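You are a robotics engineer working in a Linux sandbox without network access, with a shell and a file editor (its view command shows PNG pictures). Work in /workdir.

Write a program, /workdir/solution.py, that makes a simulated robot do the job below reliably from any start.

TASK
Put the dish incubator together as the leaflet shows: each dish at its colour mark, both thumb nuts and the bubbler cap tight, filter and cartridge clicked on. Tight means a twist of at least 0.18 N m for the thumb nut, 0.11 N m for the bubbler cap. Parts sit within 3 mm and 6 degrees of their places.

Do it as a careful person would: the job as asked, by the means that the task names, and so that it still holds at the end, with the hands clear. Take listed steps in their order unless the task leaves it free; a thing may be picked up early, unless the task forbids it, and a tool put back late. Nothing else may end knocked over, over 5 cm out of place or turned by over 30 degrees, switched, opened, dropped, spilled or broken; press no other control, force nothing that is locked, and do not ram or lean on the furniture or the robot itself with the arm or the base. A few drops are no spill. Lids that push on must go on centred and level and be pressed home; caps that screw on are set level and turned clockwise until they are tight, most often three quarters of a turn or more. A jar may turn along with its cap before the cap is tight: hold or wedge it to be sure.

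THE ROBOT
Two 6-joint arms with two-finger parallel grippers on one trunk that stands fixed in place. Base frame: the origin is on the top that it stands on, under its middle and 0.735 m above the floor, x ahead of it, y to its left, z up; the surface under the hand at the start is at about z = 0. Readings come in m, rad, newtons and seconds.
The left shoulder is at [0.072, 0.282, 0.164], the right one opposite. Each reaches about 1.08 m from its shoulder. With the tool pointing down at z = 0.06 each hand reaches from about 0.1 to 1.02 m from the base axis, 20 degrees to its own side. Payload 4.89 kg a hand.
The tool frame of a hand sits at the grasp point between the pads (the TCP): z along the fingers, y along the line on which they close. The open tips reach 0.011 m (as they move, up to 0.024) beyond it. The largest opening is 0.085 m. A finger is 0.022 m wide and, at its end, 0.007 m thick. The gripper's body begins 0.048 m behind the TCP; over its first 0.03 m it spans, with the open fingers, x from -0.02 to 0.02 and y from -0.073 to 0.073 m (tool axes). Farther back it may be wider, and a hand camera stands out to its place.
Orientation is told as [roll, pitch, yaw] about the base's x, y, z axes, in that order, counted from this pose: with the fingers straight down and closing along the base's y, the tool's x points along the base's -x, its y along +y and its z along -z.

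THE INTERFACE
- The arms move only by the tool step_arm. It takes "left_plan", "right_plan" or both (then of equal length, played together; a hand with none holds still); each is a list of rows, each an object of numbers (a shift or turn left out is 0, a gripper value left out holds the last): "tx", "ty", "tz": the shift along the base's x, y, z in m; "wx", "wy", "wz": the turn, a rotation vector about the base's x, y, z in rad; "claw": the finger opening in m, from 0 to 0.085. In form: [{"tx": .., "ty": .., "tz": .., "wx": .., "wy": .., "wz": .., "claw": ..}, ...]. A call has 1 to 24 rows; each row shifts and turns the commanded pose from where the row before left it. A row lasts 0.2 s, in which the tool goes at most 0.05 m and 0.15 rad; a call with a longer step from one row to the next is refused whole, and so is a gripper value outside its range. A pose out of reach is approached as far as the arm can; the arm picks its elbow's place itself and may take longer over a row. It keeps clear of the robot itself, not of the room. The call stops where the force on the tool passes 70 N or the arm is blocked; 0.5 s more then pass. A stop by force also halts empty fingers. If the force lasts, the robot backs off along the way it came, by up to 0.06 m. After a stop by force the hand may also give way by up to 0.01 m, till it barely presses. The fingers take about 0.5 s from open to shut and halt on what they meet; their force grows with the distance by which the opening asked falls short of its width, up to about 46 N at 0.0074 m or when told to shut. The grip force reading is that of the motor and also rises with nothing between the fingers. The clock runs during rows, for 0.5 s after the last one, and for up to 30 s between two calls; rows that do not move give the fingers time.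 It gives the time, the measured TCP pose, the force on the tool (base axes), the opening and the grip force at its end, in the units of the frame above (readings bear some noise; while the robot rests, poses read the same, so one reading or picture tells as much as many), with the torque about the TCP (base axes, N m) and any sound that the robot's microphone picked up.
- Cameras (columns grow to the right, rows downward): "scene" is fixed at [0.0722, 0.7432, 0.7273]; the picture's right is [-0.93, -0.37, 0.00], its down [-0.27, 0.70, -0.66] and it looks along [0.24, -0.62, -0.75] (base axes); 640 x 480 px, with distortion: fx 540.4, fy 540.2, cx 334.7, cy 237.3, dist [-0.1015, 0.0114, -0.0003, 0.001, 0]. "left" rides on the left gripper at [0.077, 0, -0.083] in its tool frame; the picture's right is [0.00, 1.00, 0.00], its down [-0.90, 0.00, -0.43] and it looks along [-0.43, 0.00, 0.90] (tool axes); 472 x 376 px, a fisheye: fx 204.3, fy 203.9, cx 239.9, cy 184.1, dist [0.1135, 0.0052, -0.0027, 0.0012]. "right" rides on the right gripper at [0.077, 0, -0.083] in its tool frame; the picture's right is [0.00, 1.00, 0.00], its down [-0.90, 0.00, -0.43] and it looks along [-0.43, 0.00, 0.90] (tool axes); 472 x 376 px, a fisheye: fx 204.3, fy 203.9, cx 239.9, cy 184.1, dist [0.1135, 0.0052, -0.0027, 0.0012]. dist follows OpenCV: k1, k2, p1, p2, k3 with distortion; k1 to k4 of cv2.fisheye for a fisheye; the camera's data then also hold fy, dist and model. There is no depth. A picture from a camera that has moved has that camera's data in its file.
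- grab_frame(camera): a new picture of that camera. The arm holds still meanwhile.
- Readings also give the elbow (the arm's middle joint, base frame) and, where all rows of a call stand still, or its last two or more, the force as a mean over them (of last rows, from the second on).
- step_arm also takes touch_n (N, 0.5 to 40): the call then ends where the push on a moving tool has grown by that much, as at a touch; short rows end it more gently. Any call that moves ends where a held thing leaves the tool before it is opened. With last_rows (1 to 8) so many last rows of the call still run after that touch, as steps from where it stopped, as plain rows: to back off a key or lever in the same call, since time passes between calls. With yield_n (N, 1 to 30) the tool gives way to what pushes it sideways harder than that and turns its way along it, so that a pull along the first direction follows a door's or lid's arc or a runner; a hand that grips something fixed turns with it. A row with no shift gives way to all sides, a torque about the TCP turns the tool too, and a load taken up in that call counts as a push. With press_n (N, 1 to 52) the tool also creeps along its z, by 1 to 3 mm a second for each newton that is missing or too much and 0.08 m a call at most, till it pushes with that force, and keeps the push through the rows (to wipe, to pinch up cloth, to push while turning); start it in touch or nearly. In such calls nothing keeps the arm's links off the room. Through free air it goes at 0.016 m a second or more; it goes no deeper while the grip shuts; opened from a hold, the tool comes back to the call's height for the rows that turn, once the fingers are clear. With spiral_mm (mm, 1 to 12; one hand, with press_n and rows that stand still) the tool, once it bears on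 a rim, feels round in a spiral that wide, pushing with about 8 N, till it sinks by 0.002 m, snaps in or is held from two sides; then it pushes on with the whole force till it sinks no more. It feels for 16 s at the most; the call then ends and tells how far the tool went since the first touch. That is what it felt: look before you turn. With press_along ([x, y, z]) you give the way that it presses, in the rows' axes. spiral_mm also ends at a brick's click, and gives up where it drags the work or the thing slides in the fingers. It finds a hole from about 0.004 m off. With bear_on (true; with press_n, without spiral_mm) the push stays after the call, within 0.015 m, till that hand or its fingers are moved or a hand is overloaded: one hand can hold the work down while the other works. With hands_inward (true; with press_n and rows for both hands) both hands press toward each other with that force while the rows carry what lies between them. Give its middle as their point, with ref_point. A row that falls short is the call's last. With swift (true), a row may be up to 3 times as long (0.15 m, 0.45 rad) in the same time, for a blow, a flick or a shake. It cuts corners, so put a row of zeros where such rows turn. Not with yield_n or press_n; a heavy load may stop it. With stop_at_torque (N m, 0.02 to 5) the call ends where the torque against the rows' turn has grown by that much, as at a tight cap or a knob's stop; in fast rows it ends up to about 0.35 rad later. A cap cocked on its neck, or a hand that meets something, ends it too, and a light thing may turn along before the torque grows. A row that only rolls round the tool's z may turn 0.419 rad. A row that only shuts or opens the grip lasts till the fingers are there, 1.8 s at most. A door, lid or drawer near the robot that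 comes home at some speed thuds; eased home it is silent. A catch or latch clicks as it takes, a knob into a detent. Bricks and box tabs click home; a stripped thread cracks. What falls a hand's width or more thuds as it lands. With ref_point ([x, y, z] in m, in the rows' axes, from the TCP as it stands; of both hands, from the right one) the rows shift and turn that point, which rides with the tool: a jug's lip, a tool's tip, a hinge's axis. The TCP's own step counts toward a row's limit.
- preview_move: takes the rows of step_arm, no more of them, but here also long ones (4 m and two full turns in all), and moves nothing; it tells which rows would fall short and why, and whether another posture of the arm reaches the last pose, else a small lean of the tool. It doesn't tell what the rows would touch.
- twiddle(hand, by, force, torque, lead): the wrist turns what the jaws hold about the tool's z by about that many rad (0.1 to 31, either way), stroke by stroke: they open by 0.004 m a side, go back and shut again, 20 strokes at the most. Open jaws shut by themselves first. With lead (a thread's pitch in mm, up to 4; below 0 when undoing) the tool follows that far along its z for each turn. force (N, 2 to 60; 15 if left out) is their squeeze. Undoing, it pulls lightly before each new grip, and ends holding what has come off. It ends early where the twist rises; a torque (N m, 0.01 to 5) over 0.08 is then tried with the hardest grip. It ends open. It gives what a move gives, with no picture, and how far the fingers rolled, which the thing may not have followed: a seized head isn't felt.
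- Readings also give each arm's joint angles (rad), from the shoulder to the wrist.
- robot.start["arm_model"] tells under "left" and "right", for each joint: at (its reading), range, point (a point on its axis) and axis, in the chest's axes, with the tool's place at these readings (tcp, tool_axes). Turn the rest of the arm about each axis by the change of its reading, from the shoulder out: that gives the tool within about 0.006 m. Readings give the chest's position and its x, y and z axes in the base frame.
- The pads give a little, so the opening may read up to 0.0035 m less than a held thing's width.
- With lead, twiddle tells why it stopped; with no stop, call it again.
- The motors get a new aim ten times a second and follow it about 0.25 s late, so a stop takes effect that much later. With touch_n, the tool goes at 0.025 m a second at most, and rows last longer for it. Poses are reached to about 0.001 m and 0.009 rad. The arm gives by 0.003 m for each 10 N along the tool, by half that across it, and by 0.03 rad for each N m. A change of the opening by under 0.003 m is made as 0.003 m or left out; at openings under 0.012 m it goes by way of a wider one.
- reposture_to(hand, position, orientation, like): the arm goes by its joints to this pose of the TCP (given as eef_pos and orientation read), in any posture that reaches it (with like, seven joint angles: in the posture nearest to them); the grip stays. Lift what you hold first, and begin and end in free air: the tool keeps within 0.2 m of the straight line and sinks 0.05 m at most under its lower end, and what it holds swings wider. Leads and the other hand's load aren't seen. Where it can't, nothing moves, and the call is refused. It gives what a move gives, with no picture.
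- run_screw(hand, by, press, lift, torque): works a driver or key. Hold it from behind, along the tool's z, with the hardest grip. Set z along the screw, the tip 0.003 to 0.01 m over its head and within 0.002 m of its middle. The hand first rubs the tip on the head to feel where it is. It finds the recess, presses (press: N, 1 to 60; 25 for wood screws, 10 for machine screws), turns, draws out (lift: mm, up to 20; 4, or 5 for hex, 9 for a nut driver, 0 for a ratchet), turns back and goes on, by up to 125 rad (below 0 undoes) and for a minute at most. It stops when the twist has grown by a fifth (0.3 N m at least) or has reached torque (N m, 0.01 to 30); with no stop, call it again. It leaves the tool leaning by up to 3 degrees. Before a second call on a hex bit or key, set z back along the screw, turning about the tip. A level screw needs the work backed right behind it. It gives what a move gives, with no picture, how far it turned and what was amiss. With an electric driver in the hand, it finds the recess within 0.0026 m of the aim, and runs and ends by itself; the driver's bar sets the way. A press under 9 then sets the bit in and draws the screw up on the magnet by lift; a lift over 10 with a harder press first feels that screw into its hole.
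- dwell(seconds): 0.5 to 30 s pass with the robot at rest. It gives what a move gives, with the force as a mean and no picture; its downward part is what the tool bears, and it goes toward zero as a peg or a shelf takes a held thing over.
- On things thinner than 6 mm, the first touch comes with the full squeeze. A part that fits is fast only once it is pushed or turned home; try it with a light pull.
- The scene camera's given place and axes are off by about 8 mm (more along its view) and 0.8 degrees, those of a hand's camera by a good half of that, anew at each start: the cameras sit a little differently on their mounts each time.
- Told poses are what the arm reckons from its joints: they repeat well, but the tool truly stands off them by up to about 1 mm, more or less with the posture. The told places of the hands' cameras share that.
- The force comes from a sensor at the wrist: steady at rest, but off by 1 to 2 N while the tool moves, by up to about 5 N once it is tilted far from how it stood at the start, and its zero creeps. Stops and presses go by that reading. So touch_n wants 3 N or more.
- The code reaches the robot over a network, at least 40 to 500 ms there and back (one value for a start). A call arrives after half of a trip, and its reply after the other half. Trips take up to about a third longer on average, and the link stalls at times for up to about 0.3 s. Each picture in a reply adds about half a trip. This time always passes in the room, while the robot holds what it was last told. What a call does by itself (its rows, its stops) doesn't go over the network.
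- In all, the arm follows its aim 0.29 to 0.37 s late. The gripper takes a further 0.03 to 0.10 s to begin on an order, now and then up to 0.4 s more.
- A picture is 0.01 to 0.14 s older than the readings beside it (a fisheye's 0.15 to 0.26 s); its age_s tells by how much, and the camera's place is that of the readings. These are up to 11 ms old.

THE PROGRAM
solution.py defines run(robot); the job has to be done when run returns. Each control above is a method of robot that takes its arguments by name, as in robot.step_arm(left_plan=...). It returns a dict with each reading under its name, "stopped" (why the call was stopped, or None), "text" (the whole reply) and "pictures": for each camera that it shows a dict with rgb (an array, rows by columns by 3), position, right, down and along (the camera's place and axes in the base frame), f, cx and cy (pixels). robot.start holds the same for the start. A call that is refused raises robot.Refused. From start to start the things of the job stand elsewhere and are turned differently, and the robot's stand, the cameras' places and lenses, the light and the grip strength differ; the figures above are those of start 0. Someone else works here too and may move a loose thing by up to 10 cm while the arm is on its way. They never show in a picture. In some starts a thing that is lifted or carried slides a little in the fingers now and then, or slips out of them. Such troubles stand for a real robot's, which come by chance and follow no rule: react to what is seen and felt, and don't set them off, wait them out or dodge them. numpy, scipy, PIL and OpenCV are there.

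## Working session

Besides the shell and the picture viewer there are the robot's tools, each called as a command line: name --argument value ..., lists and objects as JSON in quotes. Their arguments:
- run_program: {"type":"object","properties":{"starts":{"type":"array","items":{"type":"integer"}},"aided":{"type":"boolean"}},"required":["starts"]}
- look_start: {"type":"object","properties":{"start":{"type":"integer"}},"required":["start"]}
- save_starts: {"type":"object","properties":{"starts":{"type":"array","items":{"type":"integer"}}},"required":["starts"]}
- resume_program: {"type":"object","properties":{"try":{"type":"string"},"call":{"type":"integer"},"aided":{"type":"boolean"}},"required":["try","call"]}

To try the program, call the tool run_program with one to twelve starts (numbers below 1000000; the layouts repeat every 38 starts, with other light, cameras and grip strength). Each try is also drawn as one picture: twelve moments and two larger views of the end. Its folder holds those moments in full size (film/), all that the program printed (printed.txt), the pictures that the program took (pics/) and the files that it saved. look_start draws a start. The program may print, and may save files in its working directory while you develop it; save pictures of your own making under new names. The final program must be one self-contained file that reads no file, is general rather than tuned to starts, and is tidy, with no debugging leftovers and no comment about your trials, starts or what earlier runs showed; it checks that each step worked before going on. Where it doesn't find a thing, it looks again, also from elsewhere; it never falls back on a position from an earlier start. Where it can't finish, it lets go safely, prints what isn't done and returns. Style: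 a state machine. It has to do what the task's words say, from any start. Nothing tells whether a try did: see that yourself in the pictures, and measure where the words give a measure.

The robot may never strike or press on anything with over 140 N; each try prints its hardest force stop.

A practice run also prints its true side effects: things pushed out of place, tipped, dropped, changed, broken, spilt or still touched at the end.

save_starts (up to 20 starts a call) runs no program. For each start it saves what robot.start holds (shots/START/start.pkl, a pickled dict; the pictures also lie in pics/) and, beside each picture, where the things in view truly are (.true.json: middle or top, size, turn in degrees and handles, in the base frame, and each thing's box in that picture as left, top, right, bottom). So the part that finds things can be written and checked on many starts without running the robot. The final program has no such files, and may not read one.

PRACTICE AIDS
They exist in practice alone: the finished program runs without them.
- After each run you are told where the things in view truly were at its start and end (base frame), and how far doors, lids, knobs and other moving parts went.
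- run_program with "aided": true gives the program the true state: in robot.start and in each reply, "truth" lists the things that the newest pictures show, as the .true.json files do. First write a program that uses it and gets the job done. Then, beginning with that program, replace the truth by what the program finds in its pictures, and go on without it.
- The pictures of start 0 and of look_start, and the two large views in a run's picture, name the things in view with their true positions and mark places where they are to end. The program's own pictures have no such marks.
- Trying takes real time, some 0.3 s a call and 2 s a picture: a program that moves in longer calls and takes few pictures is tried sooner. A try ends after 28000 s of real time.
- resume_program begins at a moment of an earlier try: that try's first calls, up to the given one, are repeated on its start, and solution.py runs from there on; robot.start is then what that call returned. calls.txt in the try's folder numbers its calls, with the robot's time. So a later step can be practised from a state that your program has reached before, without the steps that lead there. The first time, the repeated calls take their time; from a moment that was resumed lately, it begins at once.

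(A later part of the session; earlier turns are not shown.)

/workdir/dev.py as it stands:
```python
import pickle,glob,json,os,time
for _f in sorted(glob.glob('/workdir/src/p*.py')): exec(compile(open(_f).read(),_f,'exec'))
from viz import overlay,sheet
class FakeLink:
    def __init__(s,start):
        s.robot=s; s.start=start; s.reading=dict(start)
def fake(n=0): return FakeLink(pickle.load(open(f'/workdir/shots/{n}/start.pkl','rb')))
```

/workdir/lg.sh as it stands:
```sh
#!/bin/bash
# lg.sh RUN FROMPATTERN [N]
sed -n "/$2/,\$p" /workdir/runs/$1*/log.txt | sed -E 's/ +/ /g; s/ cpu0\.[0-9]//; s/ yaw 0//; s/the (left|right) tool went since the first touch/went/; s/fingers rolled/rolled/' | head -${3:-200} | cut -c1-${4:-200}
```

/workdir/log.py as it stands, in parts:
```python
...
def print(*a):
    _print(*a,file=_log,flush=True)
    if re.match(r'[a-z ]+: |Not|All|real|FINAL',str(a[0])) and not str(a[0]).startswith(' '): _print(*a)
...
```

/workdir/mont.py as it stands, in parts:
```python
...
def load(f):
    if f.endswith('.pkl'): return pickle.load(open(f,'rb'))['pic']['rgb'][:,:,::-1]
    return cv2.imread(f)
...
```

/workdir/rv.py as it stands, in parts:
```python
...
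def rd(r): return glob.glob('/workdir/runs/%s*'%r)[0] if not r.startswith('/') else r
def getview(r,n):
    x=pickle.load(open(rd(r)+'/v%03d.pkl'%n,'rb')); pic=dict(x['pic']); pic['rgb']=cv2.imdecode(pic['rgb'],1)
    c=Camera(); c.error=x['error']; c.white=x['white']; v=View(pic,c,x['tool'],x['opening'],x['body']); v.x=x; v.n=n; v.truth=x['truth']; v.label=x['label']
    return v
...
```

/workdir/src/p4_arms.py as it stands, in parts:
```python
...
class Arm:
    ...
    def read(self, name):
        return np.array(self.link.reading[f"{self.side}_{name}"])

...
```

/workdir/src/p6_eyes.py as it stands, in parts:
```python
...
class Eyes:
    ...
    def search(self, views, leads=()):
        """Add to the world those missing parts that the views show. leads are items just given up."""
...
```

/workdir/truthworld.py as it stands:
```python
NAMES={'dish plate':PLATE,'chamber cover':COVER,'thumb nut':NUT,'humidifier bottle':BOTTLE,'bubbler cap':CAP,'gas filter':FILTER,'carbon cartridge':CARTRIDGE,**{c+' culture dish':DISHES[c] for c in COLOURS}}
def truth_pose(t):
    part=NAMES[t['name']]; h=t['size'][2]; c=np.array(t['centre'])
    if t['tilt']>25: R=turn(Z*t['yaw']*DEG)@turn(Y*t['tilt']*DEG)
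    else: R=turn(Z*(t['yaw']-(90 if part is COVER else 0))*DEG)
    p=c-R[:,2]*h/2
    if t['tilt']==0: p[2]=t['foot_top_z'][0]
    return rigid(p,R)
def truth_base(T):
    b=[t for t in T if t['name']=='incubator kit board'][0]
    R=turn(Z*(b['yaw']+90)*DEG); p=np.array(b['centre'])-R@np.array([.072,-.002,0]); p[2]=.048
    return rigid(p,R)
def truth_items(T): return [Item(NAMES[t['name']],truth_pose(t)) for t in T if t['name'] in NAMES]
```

```bash
cd /workdir && ./lg.sh 027_start76 'survey' 260 170
```

```text
survey None c29 v0 t44 r81 cpu11.2 missing [] {'blue': (69, 93), 'red': (69, 7), 'green': (-69, 93), 'yellow': (-69, 7)} cam [array([ 1.9, -4.3, -9.7]), array([-3.2, -3.6
inspect dish plate c33 v10 t61 r101 
plan dish plate c35 v11 t66 r107 right lean 0/0 gap 8.0/8.1 aside False
approach dish plate c39 v11 t74 r116 err[-0.1 -0.4 -0.5] tilt 0/0 yaw -0
grip dish plate c42 v12 t81 r128 w 10.0
dish plate: the fingers did not close on it
recover dish plate c45 v12 t86 r136 
plan dish plate c46 v12 t86 r136 right lean 0/0 gap 8.0/8.1 aside False
approach dish plate c49 v12 t90 r141 err[-0.7 -0.5 -0.5] tilt 0/0 yaw -0
grip dish plate c52 v13 t97 r148 w 56.0
deliver dish plate c54 v13 t100 r155 hold err[0.5 0.6 0.5] tilt 0/0 yaw -0 base[-0.6 0.3]
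 feel True [0.3 0.2 0.9] F [ 0.2 -0.8 -0.8]
seat dish plate c59 v14 t108 r170 
 settle dish plate m 0.51 d[-0.8 0.3 -0. ] a0.0 err[-0.1 -0.2 -0.5] tilt 0/0 base[-0.1 -0.4]
check dish plate c60 v14 t108 r171 
plan dish plate c61 v15 t108 r172 right lean 0/0 gap 8.0/8.1 aside False
approach dish plate c65 v15 t117 r183 err[-0.7 -1. -0.5] tilt 0/0 yaw -0
grip dish plate c68 v16 t124 r195 w 56.0
deliver dish plate c71 v16 t132 r211 hold err[ 0.2 0.7 -0.1] tilt 0/0 yaw -1 base[-0.3 -0.4]
 feel True [-0.5 0. 2.9] F [ 0.7 -0.3 -1.8]
seat dish plate c76 v17 t139 r222 
 settle dish plate m 0.58 d[-0.8 0.2 -0. ] a0.0 err[-0.9 -0.3 -0.5] tilt 0/0 base[-0.2 -0.6]
check dish plate c77 v17 t139 r223 
inspect blue dish c81 v18 t144 r231 cpu1.3 
plan blue dish c82 v19 t144 r234 right lean 0/0 gap 9.8/5.8 aside False
approach blue dish c85 v19 t149 r239 err[-0.5 -0.5 -0. ] tilt 0/0
grip blue dish c88 v20 t156 r248 w 36.7
 settle dish plate m 0.58 d[ 0.1 0.1 -0. ] a0.2 err[ 0.4 0.2 -0.5] tilt 0/0 yaw 1 base[ 0.1 -0.2]
deliver blue dish c90 v20 t160 r256 hold err[0.3 0.3 0.1] tilt 0/0 base[ 0.1 -0.2]
 feel True [ 0.5 -0.4 -0.3] F [ 0.5 -0.4 1. ]
seat blue dish c95 v21 t168 r269 
 settle blue dish m 0.72 d[ 0.1 -0.4 -0. ] a0.0 err[-0.5 -0.8 -0. ] tilt 0/0 base[-0. -0.6]
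check blue dish c96 v21 t168 r270 
plan red dish c97 v22 t168 r271 right lean 0/0 gap 9.8/5.8 aside False
approach red dish c99 v22 t172 r276 err[-0.2 0.3 -0. ] tilt 0/0
grip red dish c102 v23 t179 r287 w 36.7
 settle dish plate m 0.58 d[ 0.4 0.1 -0. ] a0.2 err[-0.6 -0.6 -0.5] tilt 0/0 base[-0.2 -0.9]
deliver red dish c104 v23 t182 r294 hold err[ 0.1 0.2 -0.1] tilt 0/0 base[-0.2 -0.9]
 feel True [0.2 0. 0.1] F [ 0.3 -0.6 0.6]
seat red dish c109 v24 t191 r309 
 settle red dish m 0.75 d[-0.3 -1. 0. ] a0.0 err[-1. -0.2 -0. ] tilt 0/0 base[-0.2 -0.6]
check red dish c110 v24 t191 r310 
plan green dish c111 v25 t191 r312 right lean 0/0 gap 9.8/5.8 aside False
approach green dish c113 v25 t194 r317 err[-0.2 -0.7 -0. ] tilt 0/0
grip green dish c116 v26 t200 r325 w 36.7
 settle dish plate m 0.48 d[-0.2 -0. -0. ] a0.5 err[ 0.1 -0.1 -0.5] tilt 0/0 base[ 0.1 -0.3]
deliver green dish c118 v26 t204 r332 hold err[-1. -0.9 -0.2] tilt 0/0 base[ 0.1 -0.3]
 feel True [0.5 0.7 3.5] F [ 0.2 -0.2 0.2]
 feel True [1.8 1.1 3.6] F [-0.1 -0.5 0.5]
 feel True [-0.4 1.4 3.6] F [ 0.7 -0.3 0.8]
 feel True [-0.9 1.4 3.5] F [0.1 0.4 0.9]
 feel True [-1.6 -1. -0.1] F [-0.2 0.2 0.4]
seat green dish c135 v27 t229 r383 
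 settle green dish m 0.80 d[-0.1 -0.4 0. ] a0.0 err[-1. -0.8 -0. ] tilt 0/0 base[-0.2 -0.2]
check green dish c136 v27 t229 r384 
plan yellow dish c137 v28 t229 r386 right lean 0/0 gap 9.8/5.8 aside False
approach yellow dish c139 v28 t233 r390 err[ 0.2 -0.4 -0. ] tilt 0/0
grip yellow dish c142 v29 t239 r398 w 36.7
 settle dish plate m 0.32 d[-0.1 0.1 -0. ] a0.1 err[-0.7 -0.1 -0.5] tilt 0/0 yaw 1 base[-0.1 -0.5]
deliver yellow dish c144 v29 t244 r409 hold err[-0.2 -0. 0.7] tilt 0/0 base[-0.1 -0.5]
 feel True [-0.4 -0. 0.5] F [-0.2 -0.5 0.9]
seat yellow dish c149 v30 t253 r425 
 settle yellow dish m 0.95 d[-0.3 -0.2 -0. ] a0.0 err[-0.2 -0.6 -0. ] tilt 0/0 base[-0.2 -0.5]
check yellow dish c150 v30 t253 r426 
plan cover c151 v31 t253 r427 right lean 0/0 gap 5.4/5.4 aside False
approach cover c154 v31 t259 r436 err[-0.1 -0.6 -0. ] tilt 0/0 yaw -1
grip cover c157 v32 t265 r447 w 12.0
 . step_arm ['stopped in row 7 (right hand): the held thing left the tool'] z 199.5
deliver cover c158 v32 t267 r451 hold err[ -62.8 -102.9 124.5] tilt 0/0 yaw -0 base[-0.2 -0.5]
cover: the right hand did not get where it was sent: stopped in row 7 (right hand): the held thing left the tool; the commanded pose is now the measured one
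recover cover c159 v32 t269 r452 
seek cover c163 v32 t278 r461 
plan cover c164 v33 t278 r462 left lean 0/0 gap 5.4/5.4 aside False
approach cover c167 v33 t285 r470 err[ 4.4 11. -21. ] tilt 0/15 yaw 5
cover: it is no longer where it was seen
recover cover c167 v34 t285 r470 
plan cover c168 v34 t285 r470 left lean 0/0 gap 5.4/5.4 aside False
approach cover c170 v34 t287 r473 err[-1.1 8.1 3.3] tilt 9/15 yaw -0
grip cover c173 v35 t293 r483 w 12.0
deliver cover c175 v35 t296 r489 hold err[-1.1 6.2 2.2] tilt 0/20 base[ 0.1 -4.1]
seat cover c179 v36 t301 r507 
cover: the left hand met something on its way down
recover cover c180 v36 t301 r508 
put_aside cover c184 v36 t311 r531 
inspect cover c188 v36 t317 r539 
plan cover c189 v37 t317 r540 left lean 0/0 gap 5.4/5.4 aside False
approach cover c192 v37 t324 r549 err[-0.1 0.1 -0. ] tilt 0/0
grip cover c195 v38 t330 r558 w 12.0
 . step_arm ['stopped in row 9 (left hand): the held thing left the tool'] z 199.8
deliver cover c196 v38 t332 r562 hold err[ -6.8 -90. 124.8] tilt 0/0 yaw -32 base[ 0.1 -4.1]
cover: the left hand did not get where it was sent: stopped in row 9 (left hand): the held thing left the tool; the commanded pose is now the measured one
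recover cover c197 v38 t334 r563 
seek cover c201 v38 t339 r568 
plan cover c202 v39 t339 r569 left lean 0/0 gap 5.4/5.4 aside False
approach cover c205 v39 t344 r576 err[-0.5 -0.3 -0. ] tilt 0/0 yaw -0
grip cover c208 v40 t350 r585 w 12.0
deliver cover c210 v40 t354 r594 hold err[-0.4 -0.7 -0.6] tilt 0/1 yaw -0 base[-0.4 -6.3]
 feel True [ 0.6 -0.4 20.2] F [ 0.1 -0.3 -1.1]
 . step_arm ['went: [-0.002, 0.0048, -0.0203]', 'stopped in row 3 (left hand): it sank and bears again, or is held from two sides'] z 114.8
seat cover c216 v41 t373 r654 
 settle cover m 0.72 d[ 0.3 2. -0. ] a1.8 err[ 0.4 -2.1 -0. ] tilt 0/0 yaw 1 base[-1.4 -7.2]
check cover c217 v41 t373 r655 
plan thumb nut c218 v42 t373 r656 left lean 0/0 gap 6.1/10.0 aside False
approach thumb nut c221 v42 t379 r664 err[-0.4 0.1 -0. ] tilt 0/0
grip thumb nut c224 v43 t385 r676 w 26.0
deliver thumb nut c226 v43 t389 r687 hold err[-0.7 0.2 0.7] tilt 0/1 base[-0.3 -5.4]
 feel True [ 0.3 0.3 10.5] F [ 0.3 -0.6 0.6]
 . step_arm ['went: [-0.0074, -0.0124, -0.0046]'] z 125.7
seat thumb nut c230 v44 t411 r758 
thumb nut: it does not go in
recover thumb nut c231 v44 t411 r760 
put_aside thumb nut c236 v44 t425 r780 
plan thumb nut c237 v44 t425 r782 left lean 0/0 gap 6.1/10.0 aside False
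approach thumb nut c239 v44 t428 r787 cpu1.4 err[-0.6 -0. -0. ] tilt 0/0
grip thumb nut c242 v45 t435 r799 w 26.0
deliver thumb nut c244 v45 t439 r809 hold err[ 0.1 -0.2 0.4] tilt 0/1 base[-0.2 -5.1]
 feel True [ 0.4 0.4 10.5] F [ 0.2 -0.8 0.4]
 . step_arm ['went: [-0.0006, -0.0134, -0.0048]'] z 125.9
 feel True [ -1.1 -14.5 5.6] F [0.1 0.7 0.6]
seat thumb nut c249 v46 t462 r872 
thumb nut: it does not go in
recover thumb nut c250 v46 t462 r873 
put_aside thumb nut c254 v46 t474 r899 
plan thumb nut c255 v46 t474 r900 left lean 0/0 gap 6.1/10.0 aside False
approach thumb nut c257 v46 t477 r905 err[-0.7 -0. -0. ] tilt 0/0
grip thumb nut c260 v47 t484 r916 w 25.5
deliver thumb nut c263 v47 t489 r929 hold err[ 0.3 -0.4 0. ] tilt 0/0 base[-0.2 -4.9]
 feel True [ 0.5 -0.6 9.9] F [0.1 0.4 0.8]
 . step_arm ['went: [-0.0069, -0.0112, -0.0042]'] z 126.0
 feel True [ -7. -10.9 5.8] F [ 0. -1. 1.]
seat thumb nut c268 v48 t511 r1011 
thumb nut: it does not go in
recover thumb nut c269 v48 t511 r1012 
put_aside thumb nut c273 v48 t524 r1036 
plan thumb nut c274 v48 t524 r1037 left lean 0/0 gap 6.1/10.0 aside False
approach thumb nut c276 v48 t527 r1042 err[-0.3 -0.5 -0. ] tilt 0/0
grip thumb nut c279 v49 t533 r1053 w 25.5
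deliver thumb nut c281 v49 t537 r1063 hold err[ 0.6 -0.1 1.2] tilt 0/0 base[-0. -5.]
 feel True [ 0. 0.3 10.9] F [ 0.4 -0.2 0.7]
 . step_arm ['went: [-0.0014, -0.0111, -0.005]'] z 125.9
 feel True [ -1.2 -11. 5.8] F [ 0.5 -0.2 1.6]
seat thumb nut c286 v50 t560 r1146 
thumb nut: it does not go in
recover thumb nut c287 v50 t560 r1147 
put_aside thumb nut c291 v50 t572 r1172 
inspect thumb nut c296 v50 t584 r1192 
plan thumb nut c298 v51 t591 r1202 left lean 0/0 gap 6.1/10.0 aside False
approach thumb nut c301 v51 t598 r1214 err[ 0.2 -0.5 -0. ] tilt 0/0
grip thumb nut c304 v52 t604 r1222 w 25.3
 . step_arm ['heard: thud', 'stopped in row 8 (left hand): the held thing left the tool'] z 145.3
deliver thumb nut c305 v52 t606 r1228 hold err[ 29.9 -91.1 109.2] tilt 0/0 
thumb nut: the left hand did not get where it was sent: stopped in row 8 (left hand): the held thing left the tool; the commanded pose is now the measured one
give_up thumb nut c309 v52 t619 r1253 
Not done: thumb nut, thumb nut, bottle, bubbler cap, gas filter, cartridge
finish thumb nut c310 v52 t624 r1263 
real 1266 s, calls 313, pictures 52
```

```bash
cd /workdir && python3 rv.py 027_start76 30 32 33 34 35 41 && python3 - <<'E'
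from rv import *
for n in (30,32,33,34,35,36,39,40,41,43):
    v=getview('027_start76',n)
    print(n,[(t['name'][:9],np.round(np.array(t['centre'])*1000).astype(int).tolist(),t['tilt'],t['yaw']) for t in v.truth if any(k in t['name'] for k in ('plate','cover','base','blue c','green c'))])
E
```

```text
30 [('dish plat', [269, 178, 55], 0, 94.0), ('dish plat', [276, 92, 55], 0, -86.0), ('blue cult', [296, 180, 64], 0, -66.0), ('green cul', [243, 176, 64], 0, -61.0), ('chamber c', [400, 342, 37], 0, -86.0), ('incubator', [277, 83, 55], 0, -86.0)]
32 [('dish plat', [269, 178, 55], 0, 94.0), ('dish plat', [276, 92, 55], 0, -86.0), ('blue cult', [296, 180, 64], 0, -66.0), ('green cul', [243, 176, 64], 0, -61.0), ('chamber c', [373, 305, 58], 15, -85.0), ('incubator', [277, 83, 55], 0, -86.0)]
33 [('dish plat', [269, 178, 55], 0, 94.0), ('dish plat', [276, 92, 55], 0, -86.0), ('blue cult', [296, 180, 64], 0, -66.0), ('green cul', [243, 176, 64], 0, -61.0), ('chamber c', [373, 305, 58], 15, -85.0), ('incubator', [277, 83, 55], 0, -86.0)]
34 [('dish plat', [269, 178, 55], 0, 94.0), ('dish plat', [276, 92, 55], 0, -86.0), ('blue cult', [296, 180, 64], 0, -66.0), ('green cul', [243, 176, 64], 0, -61.0), ('chamber c', [373, 305, 58], 15, -85.0), ('incubator', [277, 83, 55], 0, -86.0)]
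35 [('dish plat', [269, 178, 55], 0, 94.0), ('dish plat', [276, 92, 55], 0, -86.0), ('blue cult', [296, 172, 66], 9, -64.0), ('green cul', [245, 172, 66], 8, -56.0), ('chamber c', [273, 129, 118], 20, -86.0), ('incubator', [277, 83, 55], 0, -86.0)]
36 [('dish plat', [269, 178, 55], 0, 94.0), ('dish plat', [276, 92, 55], 0, -86.0), ('blue cult', [296, 172, 66], 9, -64.0), ('green cul', [245, 170, 66], 8, -56.0), ('chamber c', [343, 371, 37], 0, 3.0), ('incubator', [277, 83, 55], 0, -86.0)]
39 [('dish plat', [269, 178, 55], 0, 94.0), ('dish plat', [276, 92, 55], 0, -86.0), ('blue cult', [296, 172, 66], 9, -64.0), ('green cul', [245, 170, 66], 8, -56.0), ('chamber c', [353, 319, 37], 0, -14.0), ('incubator', [277, 83, 55], 0, -86.0)]
40 [('dish plat', [269, 178, 55], 0, 94.0), ('dish plat', [276, 92, 55], 0, -86.0), ('blue cult', [296, 172, 66], 9, -64.0), ('green cul', [245, 170, 66], 8, -56.0), ('chamber c', [274, 132, 120], 1, -86.0), ('incubator', [277, 83, 55], 0, -86.0)]
41 [('dish plat', [269, 178, 55], 0, 94.0), ('dish plat', [276, 92, 55], 0, -86.0), ('blue cult', [296, 172, 66], 9, -64.0), ('green cul', [245, 170, 66], 8, -56.0), ('chamber c', [272, 134, 77], 0, -86.0), ('incubator', [277, 83, 55], 0, -86.0)]
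43 [('dish plat', [269, 178, 55], 0, 94.0), ('dish plat', [276, 92, 55], 0, -86.0), ('blue cult', [296, 172, 66], 9, -64.0), ('green cul', [245, 170, 66], 8, -56.0), ('chamber c', [272, 134, 77], 0, -86.0), ('incubator', [277, 83, 55], 0, -86.0)]
```

View /workdir/view/a.png

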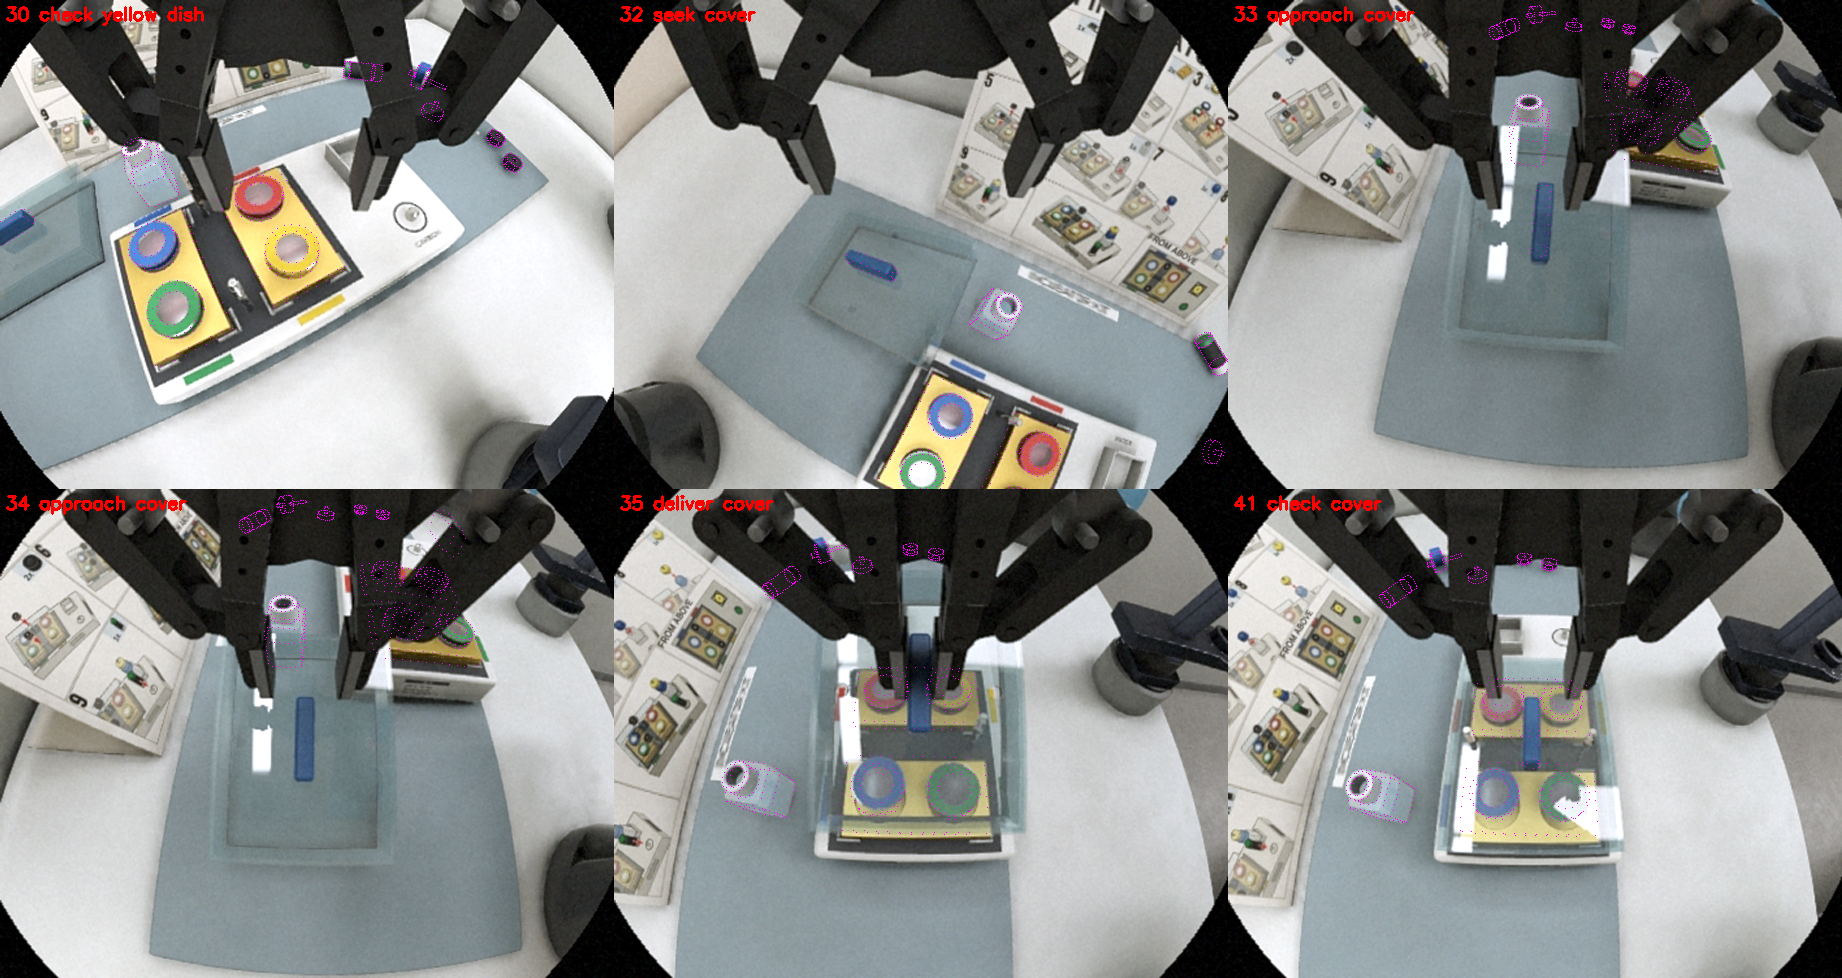

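```bash
cd /workdir && grep -c "left the tool'" runs/0{17,18,19,20,21,22,23,24,27}_*/log.txt | tr '\n' ' ' | sed 's#runs/##g; s#/log.txt##g'; echo; for s in 77 81 90 103 104 111; do echo "== $s"; grep -B9 -A0 "does not go in" runs/027_start$s/log.txt | sed -E 's/ +/ /g; s/ cpu0\.[0-9]//; s/ yaw 0//; s/the (left|right) tool went since the first touch/went/' | grep -E "^(plan|approach|grip|deliver| feel| \.|[a-z ]+:)" | cut -c1-170 | head -22; done
```

```text
020_start0:0 021_start0:0 021_start3:0 022_start0:0 022_start3:0 022_start4:0 022_start6:0 024_start0:0 024_start3:0 027_start103:0 027_start104:0 027_start106:0 027_start111:0 027_start76:3 027_start77:1 027_start81:0 027_start83:0 027_start85:0 027_start87:0 027_start88:0 027_start90:0 
== 77
 feel True [2.4 3.4 6.7] F [ 0.4 -0.5 0.1]
 feel True [-0.6 3.3 7.1] F [ 0.6 -0.5 0.3]
 feel True [-2.7 2.2 6.9] F [ 0.6 -0.1 0.9]
 feel True [-3.4 0.1 7. ] F [ 0.4 -0.3 0.7]
 feel True [-2.8 -3. 6.9] F [0.6 0. 0.6]
 feel True [-0.7 -3.2 6.9] F [-0.1 0.1 0.5]
 feel True [ 2.2 -3.3 6.9] F [ 0.3 -0.3 0.3]
 feel True [ 2.5 -1.2 6.8] F [ 0.4 -0.3 0.1]
blue dish: it does not go in
== 81
plan bottle c215 v40 t714 r1494 left lean 0/0 gap 9.9/9.9 aside False
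approach bottle c218 v40 t718 r1501 err[ 0. 0.4 -0. ] tilt 0/0 yaw 1
grip bottle c221 v41 t726 r1516 w 34.3
deliver bottle c223 v41 t729 r1526 hold err[-0.5 -0.5 9.5] tilt 0/1 base[-0.1 -0.5]
 feel True [ 0.8 -0.3 9.5] F [-0.2 -0.1 1.3]
 . step_arm ['went: [-0.0039, -0.0021, 0.0005]'] z 113.3
 feel True [-3.3 -2.9 9.9] F [0.5 1. 0. ]
bottle: it does not go in
== 90
 feel True [2.1 3.8 7.3] F [0.3 0.6 0.1]
 feel True [-0.9 3.2 7.1] F [0.3 0.7 0.3]
 feel True [-2.2 3.1 7.2] F [ 0.2 0.8 -0.1]
 feel True [-3.7 -1. 7.1] F [0.6 0.6 0.1]
 feel True [-3.1 -1.5 7.3] F [0.2 0.6 0.2]
 feel True [-0.4 -3.6 7.2] F [0.1 0.5 0. ]
 feel True [ 1.8 -3.4 7.1] F [-0.1 0.6 0.2]
 feel True [ 3.4 -0.8 7.3] F [-0.4 0.2 0.4]
green dish: it does not go in
== 103
plan bubbler cap c230 v43 t794 r1636 left lean 30/60 gap 3.5/10.0 aside False
approach bubbler cap c232 v43 t799 r1644 err[-0.2 -0. -0. ] tilt 90/90
grip bubbler cap c235 v44 t806 r1656 w 34.3
deliver bubbler cap c237 v44 t811 r1669 hold err[ 0.5 -0.6 -1.3] tilt 0/1 base[ 0.8 -0.8]
 feel True [-0.5 -0.8 3.4] F [ 4.9 -0.8 2.6]
 . step_arm ['went: [-0.0047, -0.0072, 0.0016]'] z 141.5
 feel True [-5.7 -8.1 5.1] F [6.8 1.5 3.3]
bubbler cap: it does not go in
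plan bubbler cap c255 v46 t872 r1828 right lean 45/45 gap 4.7/10.0 aside False
approach bubbler cap c258 v46 t878 r1834 err[-0.2 -0.5 -0. ] tilt 90/90
grip bubbler cap c261 v47 t885 r1844 w 34.3
deliver bubbler cap c263 v47 t890 r1853 hold err[0.5 0.3 0.2] tilt 0/0 base[ 0.2 -1.8]
 feel True [-0.6 -0.6 4.4] F [0.8 0.1 2.1]
 . step_arm ['went: [-0.0022, 0.0037, 0.0008]'] z 136.1
 feel True [-3. 2.6 5.3] F [2.2 0.4 3.2]
bubbler cap: it does not go in
== 104
plan gas filter c319 v62 t1036 r2080 left lean 0/0 gap 10.2/10.2 aside False
approach gas filter c322 v62 t1040 r2085 err[ 0.3 -1.2 0. ] tilt 0/0
grip gas filter c325 v63 t1047 r2092 w 29.6
deliver gas filter c327 v63 t1050 r2100 hold err[ 0.8 -1.8 -0. ] tilt 0/0 base[-0.6 -0.5]
 feel True [-0.4 -0.7 8.2] F [-0.1 -0.3 0.8]
 . step_arm ['went: [-0.0044, 0.0027, 0.0002]'] z 164.0
 feel False [-4.7 1.8 8.5] F [ 0.9 -0.8 3.8]
gas filter: it does not go in
plan gas filter c342 v65 t1096 r2210 right lean 0/0 gap 10.2/10.2 aside False
approach gas filter c345 v65 t1102 r2216 err[-0.3 0.6 0. ] tilt 0/0
grip gas filter c348 v66 t1108 r2226 w 29.6
deliver gas filter c350 v66 t1112 r2235 hold err[-0.4 -0.5 1. ] tilt 0/0 base[-0.7 0.6]
 feel True [-0.4 0.1 9.6] F [-0.5 -0.5 1.2]
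 . step_arm ['went: [0.0055, 0.0003, 0.0]'] z 165.1
 feel True [5.1 0.3 9.5] F [-0.4 0.3 1.6]
gas filter: it does not go in
== 111
plan thumb nut c151 v34 t270 r417 left lean 0/0 gap 6.1/10.0 aside False
approach thumb nut c154 v34 t277 r426 err[-0.7 3.3 5.3] tilt 4/0
grip thumb nut c157 v35 t284 r433 w 25.2
deliver thumb nut c159 v35 t288 r445 hold err[-3.6 1.4 4.8] tilt 0/4 base[-1.7 -0.7]
 feel True [ 0.1 -0.2 15. ] F [-0.5 0.5 1.7]
 . step_arm ['went: [-0.0027, 0.0026, -0.0104]', 'stopped in row 3 (left hand): it sank and bears again, or is held from two sides'] z 124.6
thumb nut: it does not go ingrep: runs/017_*/log.txt: No such file or directory
grep: runs/018_*/log.txt: No such file or directory
grep: runs/019_*/log.txt: No such file or directory
grep: runs/023_*/log.txt: No such file or directory
```

```bash
cd /workdir && echo "hold errors > 2mm or tilt>3:"; for d in runs/02[0-4]_start*/ runs/027_*/; do [ -f $d/log.txt ] && python3 - $d <<'E'
import sys,re
for l in open(sys.argv[1]+'/log.txt'):
    m=re.search(r'^deliver +(.{11}).* (v\d+) .*hold err\[(.*?)\] tilt (\d+)/(\d+) yaw (-?\d+)',l)
    if m:
        e=[float(x) for x in m.group(3).split()]
        if max(map(abs,e))>2 or abs(int(m.group(4))-int(m.group(5)))>3 or abs(int(m.group(6)))>3: print(sys.argv[1][5:],m.group(1),m.group(2),e,m.groups()[3:])
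E
done; for s in 77 90; do grep -vE "^ +(feel|settle)" runs/027_start$s/log.txt | grep -B5 -A8 "does not go in" | sed -E 's/ +/ /g; s/ cpu0\.[0-9]//; s/ yaw 0//' | cut -c1-150; done
```

```text
hold errors > 2mm or tilt>3:
020_start0/ blue dish   v30 [0.6, 2.1, -1.6] ('3', '0', '0')
021_start3/ bottle      v52 [0.4, -2.8, 1.3] ('5', '0', '-1')
022_start3/ cover       v31 [1.4, 0.2, 4.2] ('1', '2', '-1')
022_start4/ cover       v31 [-0.4, 2.3, -0.4] ('0', '0', '-0')
022_start6/ cover       v35 [-0.0, 2.1, 8.1] ('0', '0', '-0')
024_start3/ dish plate  v15 [-2.2, -1.3, 0.8] ('0', '0', '0')
027_start104/ thumb nut   v47 [0.0, -0.5, -1.1] ('0', '10', '0')
027_start111/ thumb nut   v35 [-3.6, 1.4, 4.8] ('0', '4', '0')
027_start111/ bubbler cap v47 [-0.2, 0.8, -2.1] ('0', '0', '0')
027_start76/ cover       v32 [-62.8, -102.9, 124.5] ('0', '0', '-0')
027_start76/ cover       v35 [-1.1, 6.2, 2.2] ('0', '20', '0')
027_start76/ cover       v38 [-6.8, -90.0, 124.8] ('0', '0', '-32')
027_start76/ thumb nut   v52 [29.9, -91.1, 109.2] ('0', '0', '0')
027_start77/ blue dish   v19 [-0.2, 0.8, 3.2] ('0', '0', '0')
027_start81/ bottle      v41 [-0.5, -0.5, 9.5] ('0', '1', '0')
027_start85/ thumb nut   v39 [-2.7, 0.9, 1.4] ('0', '2', '0')
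027_start88/ cartridge   v56 [-0.1, -0.1, 4.3] ('0', '1', '0')
027_start90/ green dish  v26 [0.9, 0.8, 3.1] ('0', '0', '0')
plan blue dish c71 v18 t131 r186 left lean 0/0 gap 9.8/5.8 aside False
approach blue dish c75 v18 t140 r194 err[-0.3 0.5 -0. ] tilt 0/0
grip blue dish c78 v19 t146 r200 w 36.4
deliver blue dish c80 v19 t150 r207 hold err[-0.2 0.8 3.2] tilt 0/0 base[0.5 1.1]
seat blue dish c128 v20 t214 r330 
blue dish: it does not go in
recover blue dish c132 v20 t214 r335 
 . step_arm ['heard: thud', 'stopped in row 9 (left hand): the held thing left the tool'] z 170.3
put_aside blue dish c133 v20 t218 r340 
blue dish: the left hand did not get where it was sent: stopped in row 9 (left hand): the held thing left the tool; the commanded pose is now the meas
recover blue dish c134 v20 t220 r343 
seek blue dish c138 v20 t229 r354 
plan blue dish c139 v21 t229 r355 right lean 0/0 gap 9.8/5.8 aside False
approach blue dish c142 v21 t234 r362 err[-0.6 0.4 -0. ] tilt 0/0
plan green dish c104 v25 t187 r301 left lean 0/0 gap 9.8/5.8 aside False
approach green dish c106 v25 t191 r305 err[-0.7 0.2 -0. ] tilt 0/0
grip green dish c109 v26 t198 r313 w 36.3
deliver green dish c111 v26 t203 r323 hold err[0.9 0.8 3.1] tilt 0/0 base[1.1 0.7]
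seat green dish c159 v27 t266 r464 
green dish: it does not go in
recover green dish c160 v27 t266 r466 
put_aside green dish c164 v27 t279 r484 
inspect green dish c169 v27 t289 r501 
plan green dish c170 v28 t289 r504 right lean 0/0 gap 9.8/5.8 aside False
approach green dish c173 v28 t296 r512 err[-1. 0.8 -0. ] tilt 0/0
grip green dish c176 v29 t303 r521 w 36.9
deliver green dish c178 v29 t307 r532 hold err[-0.5 -0.3 0.8] tilt 0/0 base[0.3 0.5]
seat green dish c183 v30 t316 r551 
```

```bash
cd /workdir && cat > offs.py <<'E'
import sys,re,glob,numpy as np
np.set_printoptions(precision=1,suppress=True)
V=lambda s:np.array([float(x) for x in s.split()])
rows=[]
for f in sorted(sum((glob.glob('runs/%s*/log.txt'%a) for a in sys.argv[2:]),[])):
    L=open(f).read().split('\n')
    for i,l in enumerate(L):
        m=re.search(r'^deliver +(.{11}).*hold err\[(.*?)\] tilt (\d+)/(\d+).*base\[(.*?)\]',l)
        if not m or not re.search(sys.argv[1],m.group(1)): continue
        t=re.search(r'settle.*err\[(.*?)\]',L[i-1]); tgt=V(t.group(1))[:2] if t else V(m.group(5))
        fe=re.search(r'feel \w+ \[(.*?)\]',L[i+1])
        if not fe: continue
        fe=V(fe.group(1)); off=tgt-V(m.group(2))[:2]+fe[:2]
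        lean=[re.search(r'lean (\S+)',x).group(1) for x in L[:i] if x.startswith('plan') and 'lean' in x][-1]
        w=re.search(r'touch: (\[.*?\])',L[i+2])
        rows.append((m.group(1),round(float(np.hypot(*off)),1),f[5:-8].replace('start',''),lean,'hold',V(m.group(2)),'tgt',tgt,'feel',fe,w and np.array(eval(w.group(1)))*1000))
for r in sorted(rows,key=lambda r:r[:2]): print(re.sub(' +',' ',' '.join(str(x) for x in r if x is not None)))
E
python3 offs.py 'cap|filter|cartr' 024 027
```

```text
bubbler cap 0.4 027_77 45/45 hold [-1.3 0.1 0.7] tgt [-1.3 0.4] feel [-0.1 -0.7 0.3]
bubbler cap 0.5 024_0 30/60 hold [-0.5 -1.3 -0.3] tgt [-0. -0.9] feel [ 0. -0.2 0.5]
bubbler cap 0.8 027_111 0/0 hold [-0.2 0.8 -2.1] tgt [-0.4 0.1] feel [ 0.6 -0. -2.8]
bubbler cap 0.9 027_106 45/45 hold [-0.8 -0.7 0. ] tgt [-0.1 -0.2] feel [ 0.1 -0. 4.5] [ 1.6 1.9 -4.1]
bubbler cap 1.3 027_90 45/45 hold [-0.6 0.1 -0.4] tgt [-0. -0.6] feel [-0.1 -0.5 -0.4]
bubbler cap 1.5 027_88 45/45 hold [0.4 0.2 0.1] tgt [-0.8 -0.4] feel [-0.2 0.1 3.9] [ 1.7 -0.5 -3.7]
bubbler cap 1.7 027_104 45/45 hold [ 0. -0. -1.3] tgt [0.9 0.2] feel [ 0.8 -0.5 -0.9]
bubbler cap 1.7 027_81 45/45 hold [ 0.2 -0.4 -1. ] tgt [-1.2 0.1] feel [-0.2 -0. 3.4] [ 1.8 1.8 -3.4]
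bubbler cap 1.7 027_85 15/75 hold [-0.6 0.1 0.1] tgt [ 0.7 -1.3] feel [ 0.3 0.8 -0.2]
bubbler cap 2.2 024_0 30/60 hold [-0.3 0.8 0. ] tgt [-0.5 -1.5] feel [0.6 0.1 4.4] [ 1.3 -0.2 -0.1]
bubbler cap 2.3 027_103 30/60 hold [ 0.5 -0.6 -1.3] tgt [-1.1 -0.7] feel [-0.5 -0.8 3.4] [-4.7 -7.2 1.6]
bubbler cap 2.4 027_103 45/45 hold [ 1. -0. 0.3] tgt [-1.4 -0.6] feel [0. 0.4 3.9] [-1.3 1.8 -3.2]
bubbler cap 2.5 024_3 45/45 hold [-0.1 -0.4 -1.1] tgt [-2.4 -0. ] feel [0. 0.5 3.5] [ 0.1 1.2 -3.9]
bubbler cap 2.8 027_103 45/45 hold [0.5 0.3 0.2] tgt [-1.4 -0.4] feel [-0.6 -0.6 4.4] [-2.2 3.7 0.8]
bubbler cap 3.0 027_87 15/75 hold [-0.1 -0.2 0.3] tgt [1.9 1.9] feel [ 0.2 0. -0.3]
cartridge 0.3 027_85 30/60 hold [ 0.6 -0.5 -1.1] tgt [0.9 0.3] feel [-0.2 -0.5 2.9] [-2.7 0.1 -3.6]
cartridge 0.4 027_90 45/45 hold [0.2 0.1 0.9] tgt [0. 0.1] feel [-0.2 -0.1 3.6] [ 1.4 0. -3.5]
cartridge 0.5 027_77 30/60 hold [-0.3 -0.3 0.6] tgt [ 0.1 -0.3] feel [0.1 0. 2.9] [-2.1 2.9 -3.3]
cartridge 0.6 027_87 45/45 hold [1.5 0.3 0. ] tgt [0.5 0.7] feel [0.7 0.1 2.1] [-1.2 -1.7 -2.4]
cartridge 1.3 027_103 45/45 hold [-0.1 0.1 0.1] tgt [ 0. -0.8] feel [ 0.2 -0.4 3.7] [-3.6 -1.6 -3.2]
cartridge 1.3 027_81 45/45 hold [-0.3 0.8 0.2] tgt [0.2 0.1] feel [ 0.4 -0.2 5.2] [-2.7 -1.6 -5.3]
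cartridge 1.4 027_111 45/45 hold [ 0. -0.2 -0.5] tgt [-0.2 0.8] feel [0.7 0.3 2.6] [ 1.4 1.3 -2.8]
cartridge 1.7 027_104 45/45 hold [-0.1 0.1 0.6] tgt [-0.5 0.8] feel [-1.1 0.1 4.6] [-3.1 2.7 -3.9]
cartridge 1.9 024_3 45/45 hold [-0.3 0.5 0.2] tgt [ 0.5 -1.5] feel [0.3 0.4 7.6] [ 0.4 -1.4 -2.7]
cartridge 2.3 027_88 45/45 hold [-0.1 -0.1 4.3] tgt [ 2.1 -0.6] feel [ 0. -0.1 6.5] [-0.3 1.9 -4.3]
cartridge 2.9 024_3 45/45 hold [-0.7 1.5 1.4] tgt [ 0.5 -1.5] feel [-0.3 0.2 10.1] [-2.3 -0.6 -3.5]
gas filter 0.5 027_103 0/0 hold [ 0.3 -0.1 -0. ] tgt [-0.3 -0.4] feel [ 0.2 -0. 0.5]
gas filter 0.6 024_3 0/0 hold [-0.5 -0.3 -0. ] tgt [-0. -0.8] feel [0.1 0.5 7.6] [1.8 0.3 0.3]
gas filter 0.6 027_104 0/0 hold [-0.4 0.6 0.6] tgt [-0. 0.4] feel [0.1 0.5 8.4] [ 0. 0.5 -7.5]
gas filter 0.6 027_81 0/0 hold [-0.6 -0.1 -0.8] tgt [-0.2 -0.4] feel [0.2 0.2 7.1] [5. 0.6 0.9]
gas filter 0.8 024_0 0/0 hold [-0. -0.6 -0.9] tgt [-0. -0.4] feel [0.5 0.4 7.1] [ 0.2 -0.1 -7.8]
gas filter 0.9 027_111 0/0 hold [-0.1 -0.2 0.5] tgt [-1.1 -0.1] feel [0.1 0.1 0.7]
gas filter 0.9 027_88 0/0 hold [-0. -0.6 -0.4] tgt [ 0.8 -1.1] feel [ 0.1 0.3 -0.3]
gas filter 0.9 027_90 0/0 hold [-1.1 -0.5 1.3] tgt [-1.1 0.3] feel [0.4 0. 1.2]
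gas filter 1.0 027_87 0/0 hold [-0.8 1.4 -0.1] tgt [-1.7 0.9] feel [0. 0. 7.9] [3.3 4. 1.3]
gas filter 1.3 027_85 0/0 hold [0.3 0.4 1.5] tgt [ 0.6 -0.8] feel [0.3 0. 8.7] [5.1 0.3 1. ]
gas filter 1.4 027_104 0/0 hold [-0.4 -0.5 1. ] tgt [-0.4 0.7] feel [-0.4 0.1 9.6] [5.5 0.3 0. ]
gas filter 1.5 027_77 0/0 hold [-0. -0.5 -0.5] tgt [-1.5 -0.7] feel [0. 0.4 7.5] [-2.1 2.6 0.2]
gas filter 2.4 027_104 0/0 hold [ 0.8 -1.8 -0. ] tgt [-0.8 0.2] feel [-0.4 -0.7 8.2] [-4.4 2.7 0.2]
```

```bash
cd /workdir && for s in 81 87 77; do ./lg.sh 027_start$s 'deliver  gas' 9 150; echo; done; ./lg.sh 027_start106 'screw    bubb' 40 150
```

```text
deliver gas filter c292 v50 t982 r2073 hold err[-0.6 -0.1 -0.8] tilt 0/0 base[-0.2 0.1]
 feel True [0.2 0.2 7.1] F [ 0.3 -0.3 -0.1]
 . step_arm ['went: [0.005, 0.0006, 0.0009]'] z 156.4
 feel False [5.2 0.9 1.2] F [-1.4 0. 3.5]
seat gas filter c299 v51 t1011 r2144 
 settle gas filter m 0.81 d[-2.8 -0.2 -0. ] a0.0 err[-0.5 0.3 -0. ] tilt 0/0 base[0.2 0.1]
check gas filter c301 v51 t1013 r2147 
 . step_arm ['heard: snap'] z 154.0
click gas filter c309 v52 t1028 r2174 

deliver gas filter c788 v201 t1690 r3338 hold err[-0.8 1.4 -0.1] tilt 0/0 base[0. 0.7]
 feel True [0. 0. 7.9] F [ 0.3 -0.7 0.6]
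 . step_arm ['went: [0.0033, 0.004, 0.0013]'] z 157.2
 feel True [3.6 4.4 2.3] F [-1.1 -1.9 2.5]
seat gas filter c795 v202 t1718 r3426 
 settle gas filter m 0.73 d[-2.3 -1.9 -0. ] a0.0 err[-1.4 0.4 0. ] tilt 0/0 base[0.2 0.7]
check gas filter c797 v202 t1720 r3429 
 . step_arm ['heard: snap'] z 153.9
click gas filter c805 v203 t1735 r3459 

deliver gas filter c348 v55 t1041 r2090 hold err[-0. -0.5 -0.5] tilt 0/0 base[ 0. -0.5]
 feel True [0. 0.4 7.5] F [1.2 0.9 0.2]
 . step_arm ['went: [-0.0021, 0.0026, 0.0002]'] z 155.5
 feel False [-2.1 3.2 -0. ] F [ 2.3 -0.8 3.2]
seat gas filter c355 v56 t1070 r2165 
 settle gas filter m 0.70 d[-0.3 -0.5 -0. ] a0.0 err[-0.6 0.4 0. ] tilt 0/0 base[ 0.1 -0.3]
check gas filter c357 v56 t1072 r2168 
 . step_arm ['heard: snap'] z 155.6
click gas filter c365 v57 t1086 r2200 

screw bubbler cap c267 v47 t916 r1965 
plan gas filter c268 v47 t916 r1966 right lean 0/0 gap 10.2/10.2 aside False
approach gas filter c271 v47 t921 r1973 err[-0.1 -0.5 -0.9] tilt 52/53
gas filter: it lies otherwise than it seemed
recover gas filter c272 v48 t923 r1975 
plan gas filter c273 v48 t923 r1976 right lean 22/30 gap 2.7/10.0 aside False
approach gas filter c276 v48 t930 r1985 err[ 0.5 -0.4 -0.8] tilt 51/53
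grip gas filter c278 v49 t934 r1994 w 37.7
gas filter: the right hand met something on its way down
recover gas filter c279 v49 t936 r1997 
plan gas filter c280 v49 t936 r1999 right lean 21/30 gap 2.8/10.0 aside False
approach gas filter c282 v49 t938 r2002 err[ 0.4 -0.5 -0.9] tilt 51/53
grip gas filter c284 v50 t942 r2007 w 37.7
gas filter: the right hand met something on its way down
recover gas filter c285 v50 t944 r2009 
plan gas filter c286 v50 t944 r2011 right lean 21/30 gap 2.7/10.0 aside False
approach gas filter c288 v50 t946 r2015 err[ 0.3 -0.2 -0.8] tilt 51/53
grip gas filter c290 v51 t951 r2023 w 37.7
gas filter: the right hand met something on its way down
recover gas filter c291 v51 t952 r2026 
plan gas filter c292 v51 t952 r2027 right lean 21/30 gap 2.8/10.0 aside False
approach gas filter c294 v51 t955 r2030 err[ 0.2 -0.1 -0.9] tilt 52/53
grip gas filter c296 v52 t960 r2038 w 37.7
gas filter: the right hand met something on its way down
give_up gas filter c296 v52 t960 r2038 
Not done: gas filter, cartridge
finish gas filter c297 v52 t965 r2044 
real 2047 s, calls 300, pictures 52
```

```bash
cd /workdir && cat > hist.py <<'E'
from rv import *
import sys
r=sys.argv[1]; last={}
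for f in sorted(glob.glob(rd(r)+'/v*.pkl')):
    x=pickle.load(open(f,'rb'))
    cur=sorted((t['name'][:12],np.round(np.array(t['centre'])*1000).astype(int).tolist(),int(t['tilt']),int(t['yaw'])) for t in x['truth'] if re.search(sys.argv[2],t['name']))
    new=[c for c in cur if str(c) not in last]
    for c in cur: last[str(c)]=1
    if new: print(f[-7:-4],x['label'],x['part'],new)
E
sed -i '1a import re' hist.py; python3 hist.py 027_start106 'filter|cap'; tail -22 runs/027_start106/calls.txt | cut -c1-200 | head -8; python3 rv.py 027_start106 43 48
```

```text
000 survey None [('bubbler cap', [361, -246, 25], 90, 1), ('gas filter', [360, -172, 24], 0, -160)]
012 deliver dish plate [('bubbler cap', [362, -264, 25], 90, -86)]
024 approach green dish [('gas filter', [351, -208, 23], 53, -171)]
043 inspect bubbler cap [('bubbler cap', [329, -100, 24], 88, -92)]
045 deliver bubbler cap [('bubbler cap', [282, 2, 172], 2, -44)]
046 check bubbler cap [('bubbler cap', [282, 2, 108], 0, -46)]
047 approach gas filter [('bubbler cap', [281, 1, 99], 0, -44)]
279 935.9 s step_arm
280 936.6 s preview_move
281 938.2 s step_arm
282 938.4 s grab_frame
283 940.0 s step_arm
284 942.4 s step_arm
285 943.9 s step_arm
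286 944.7 s preview_move
```

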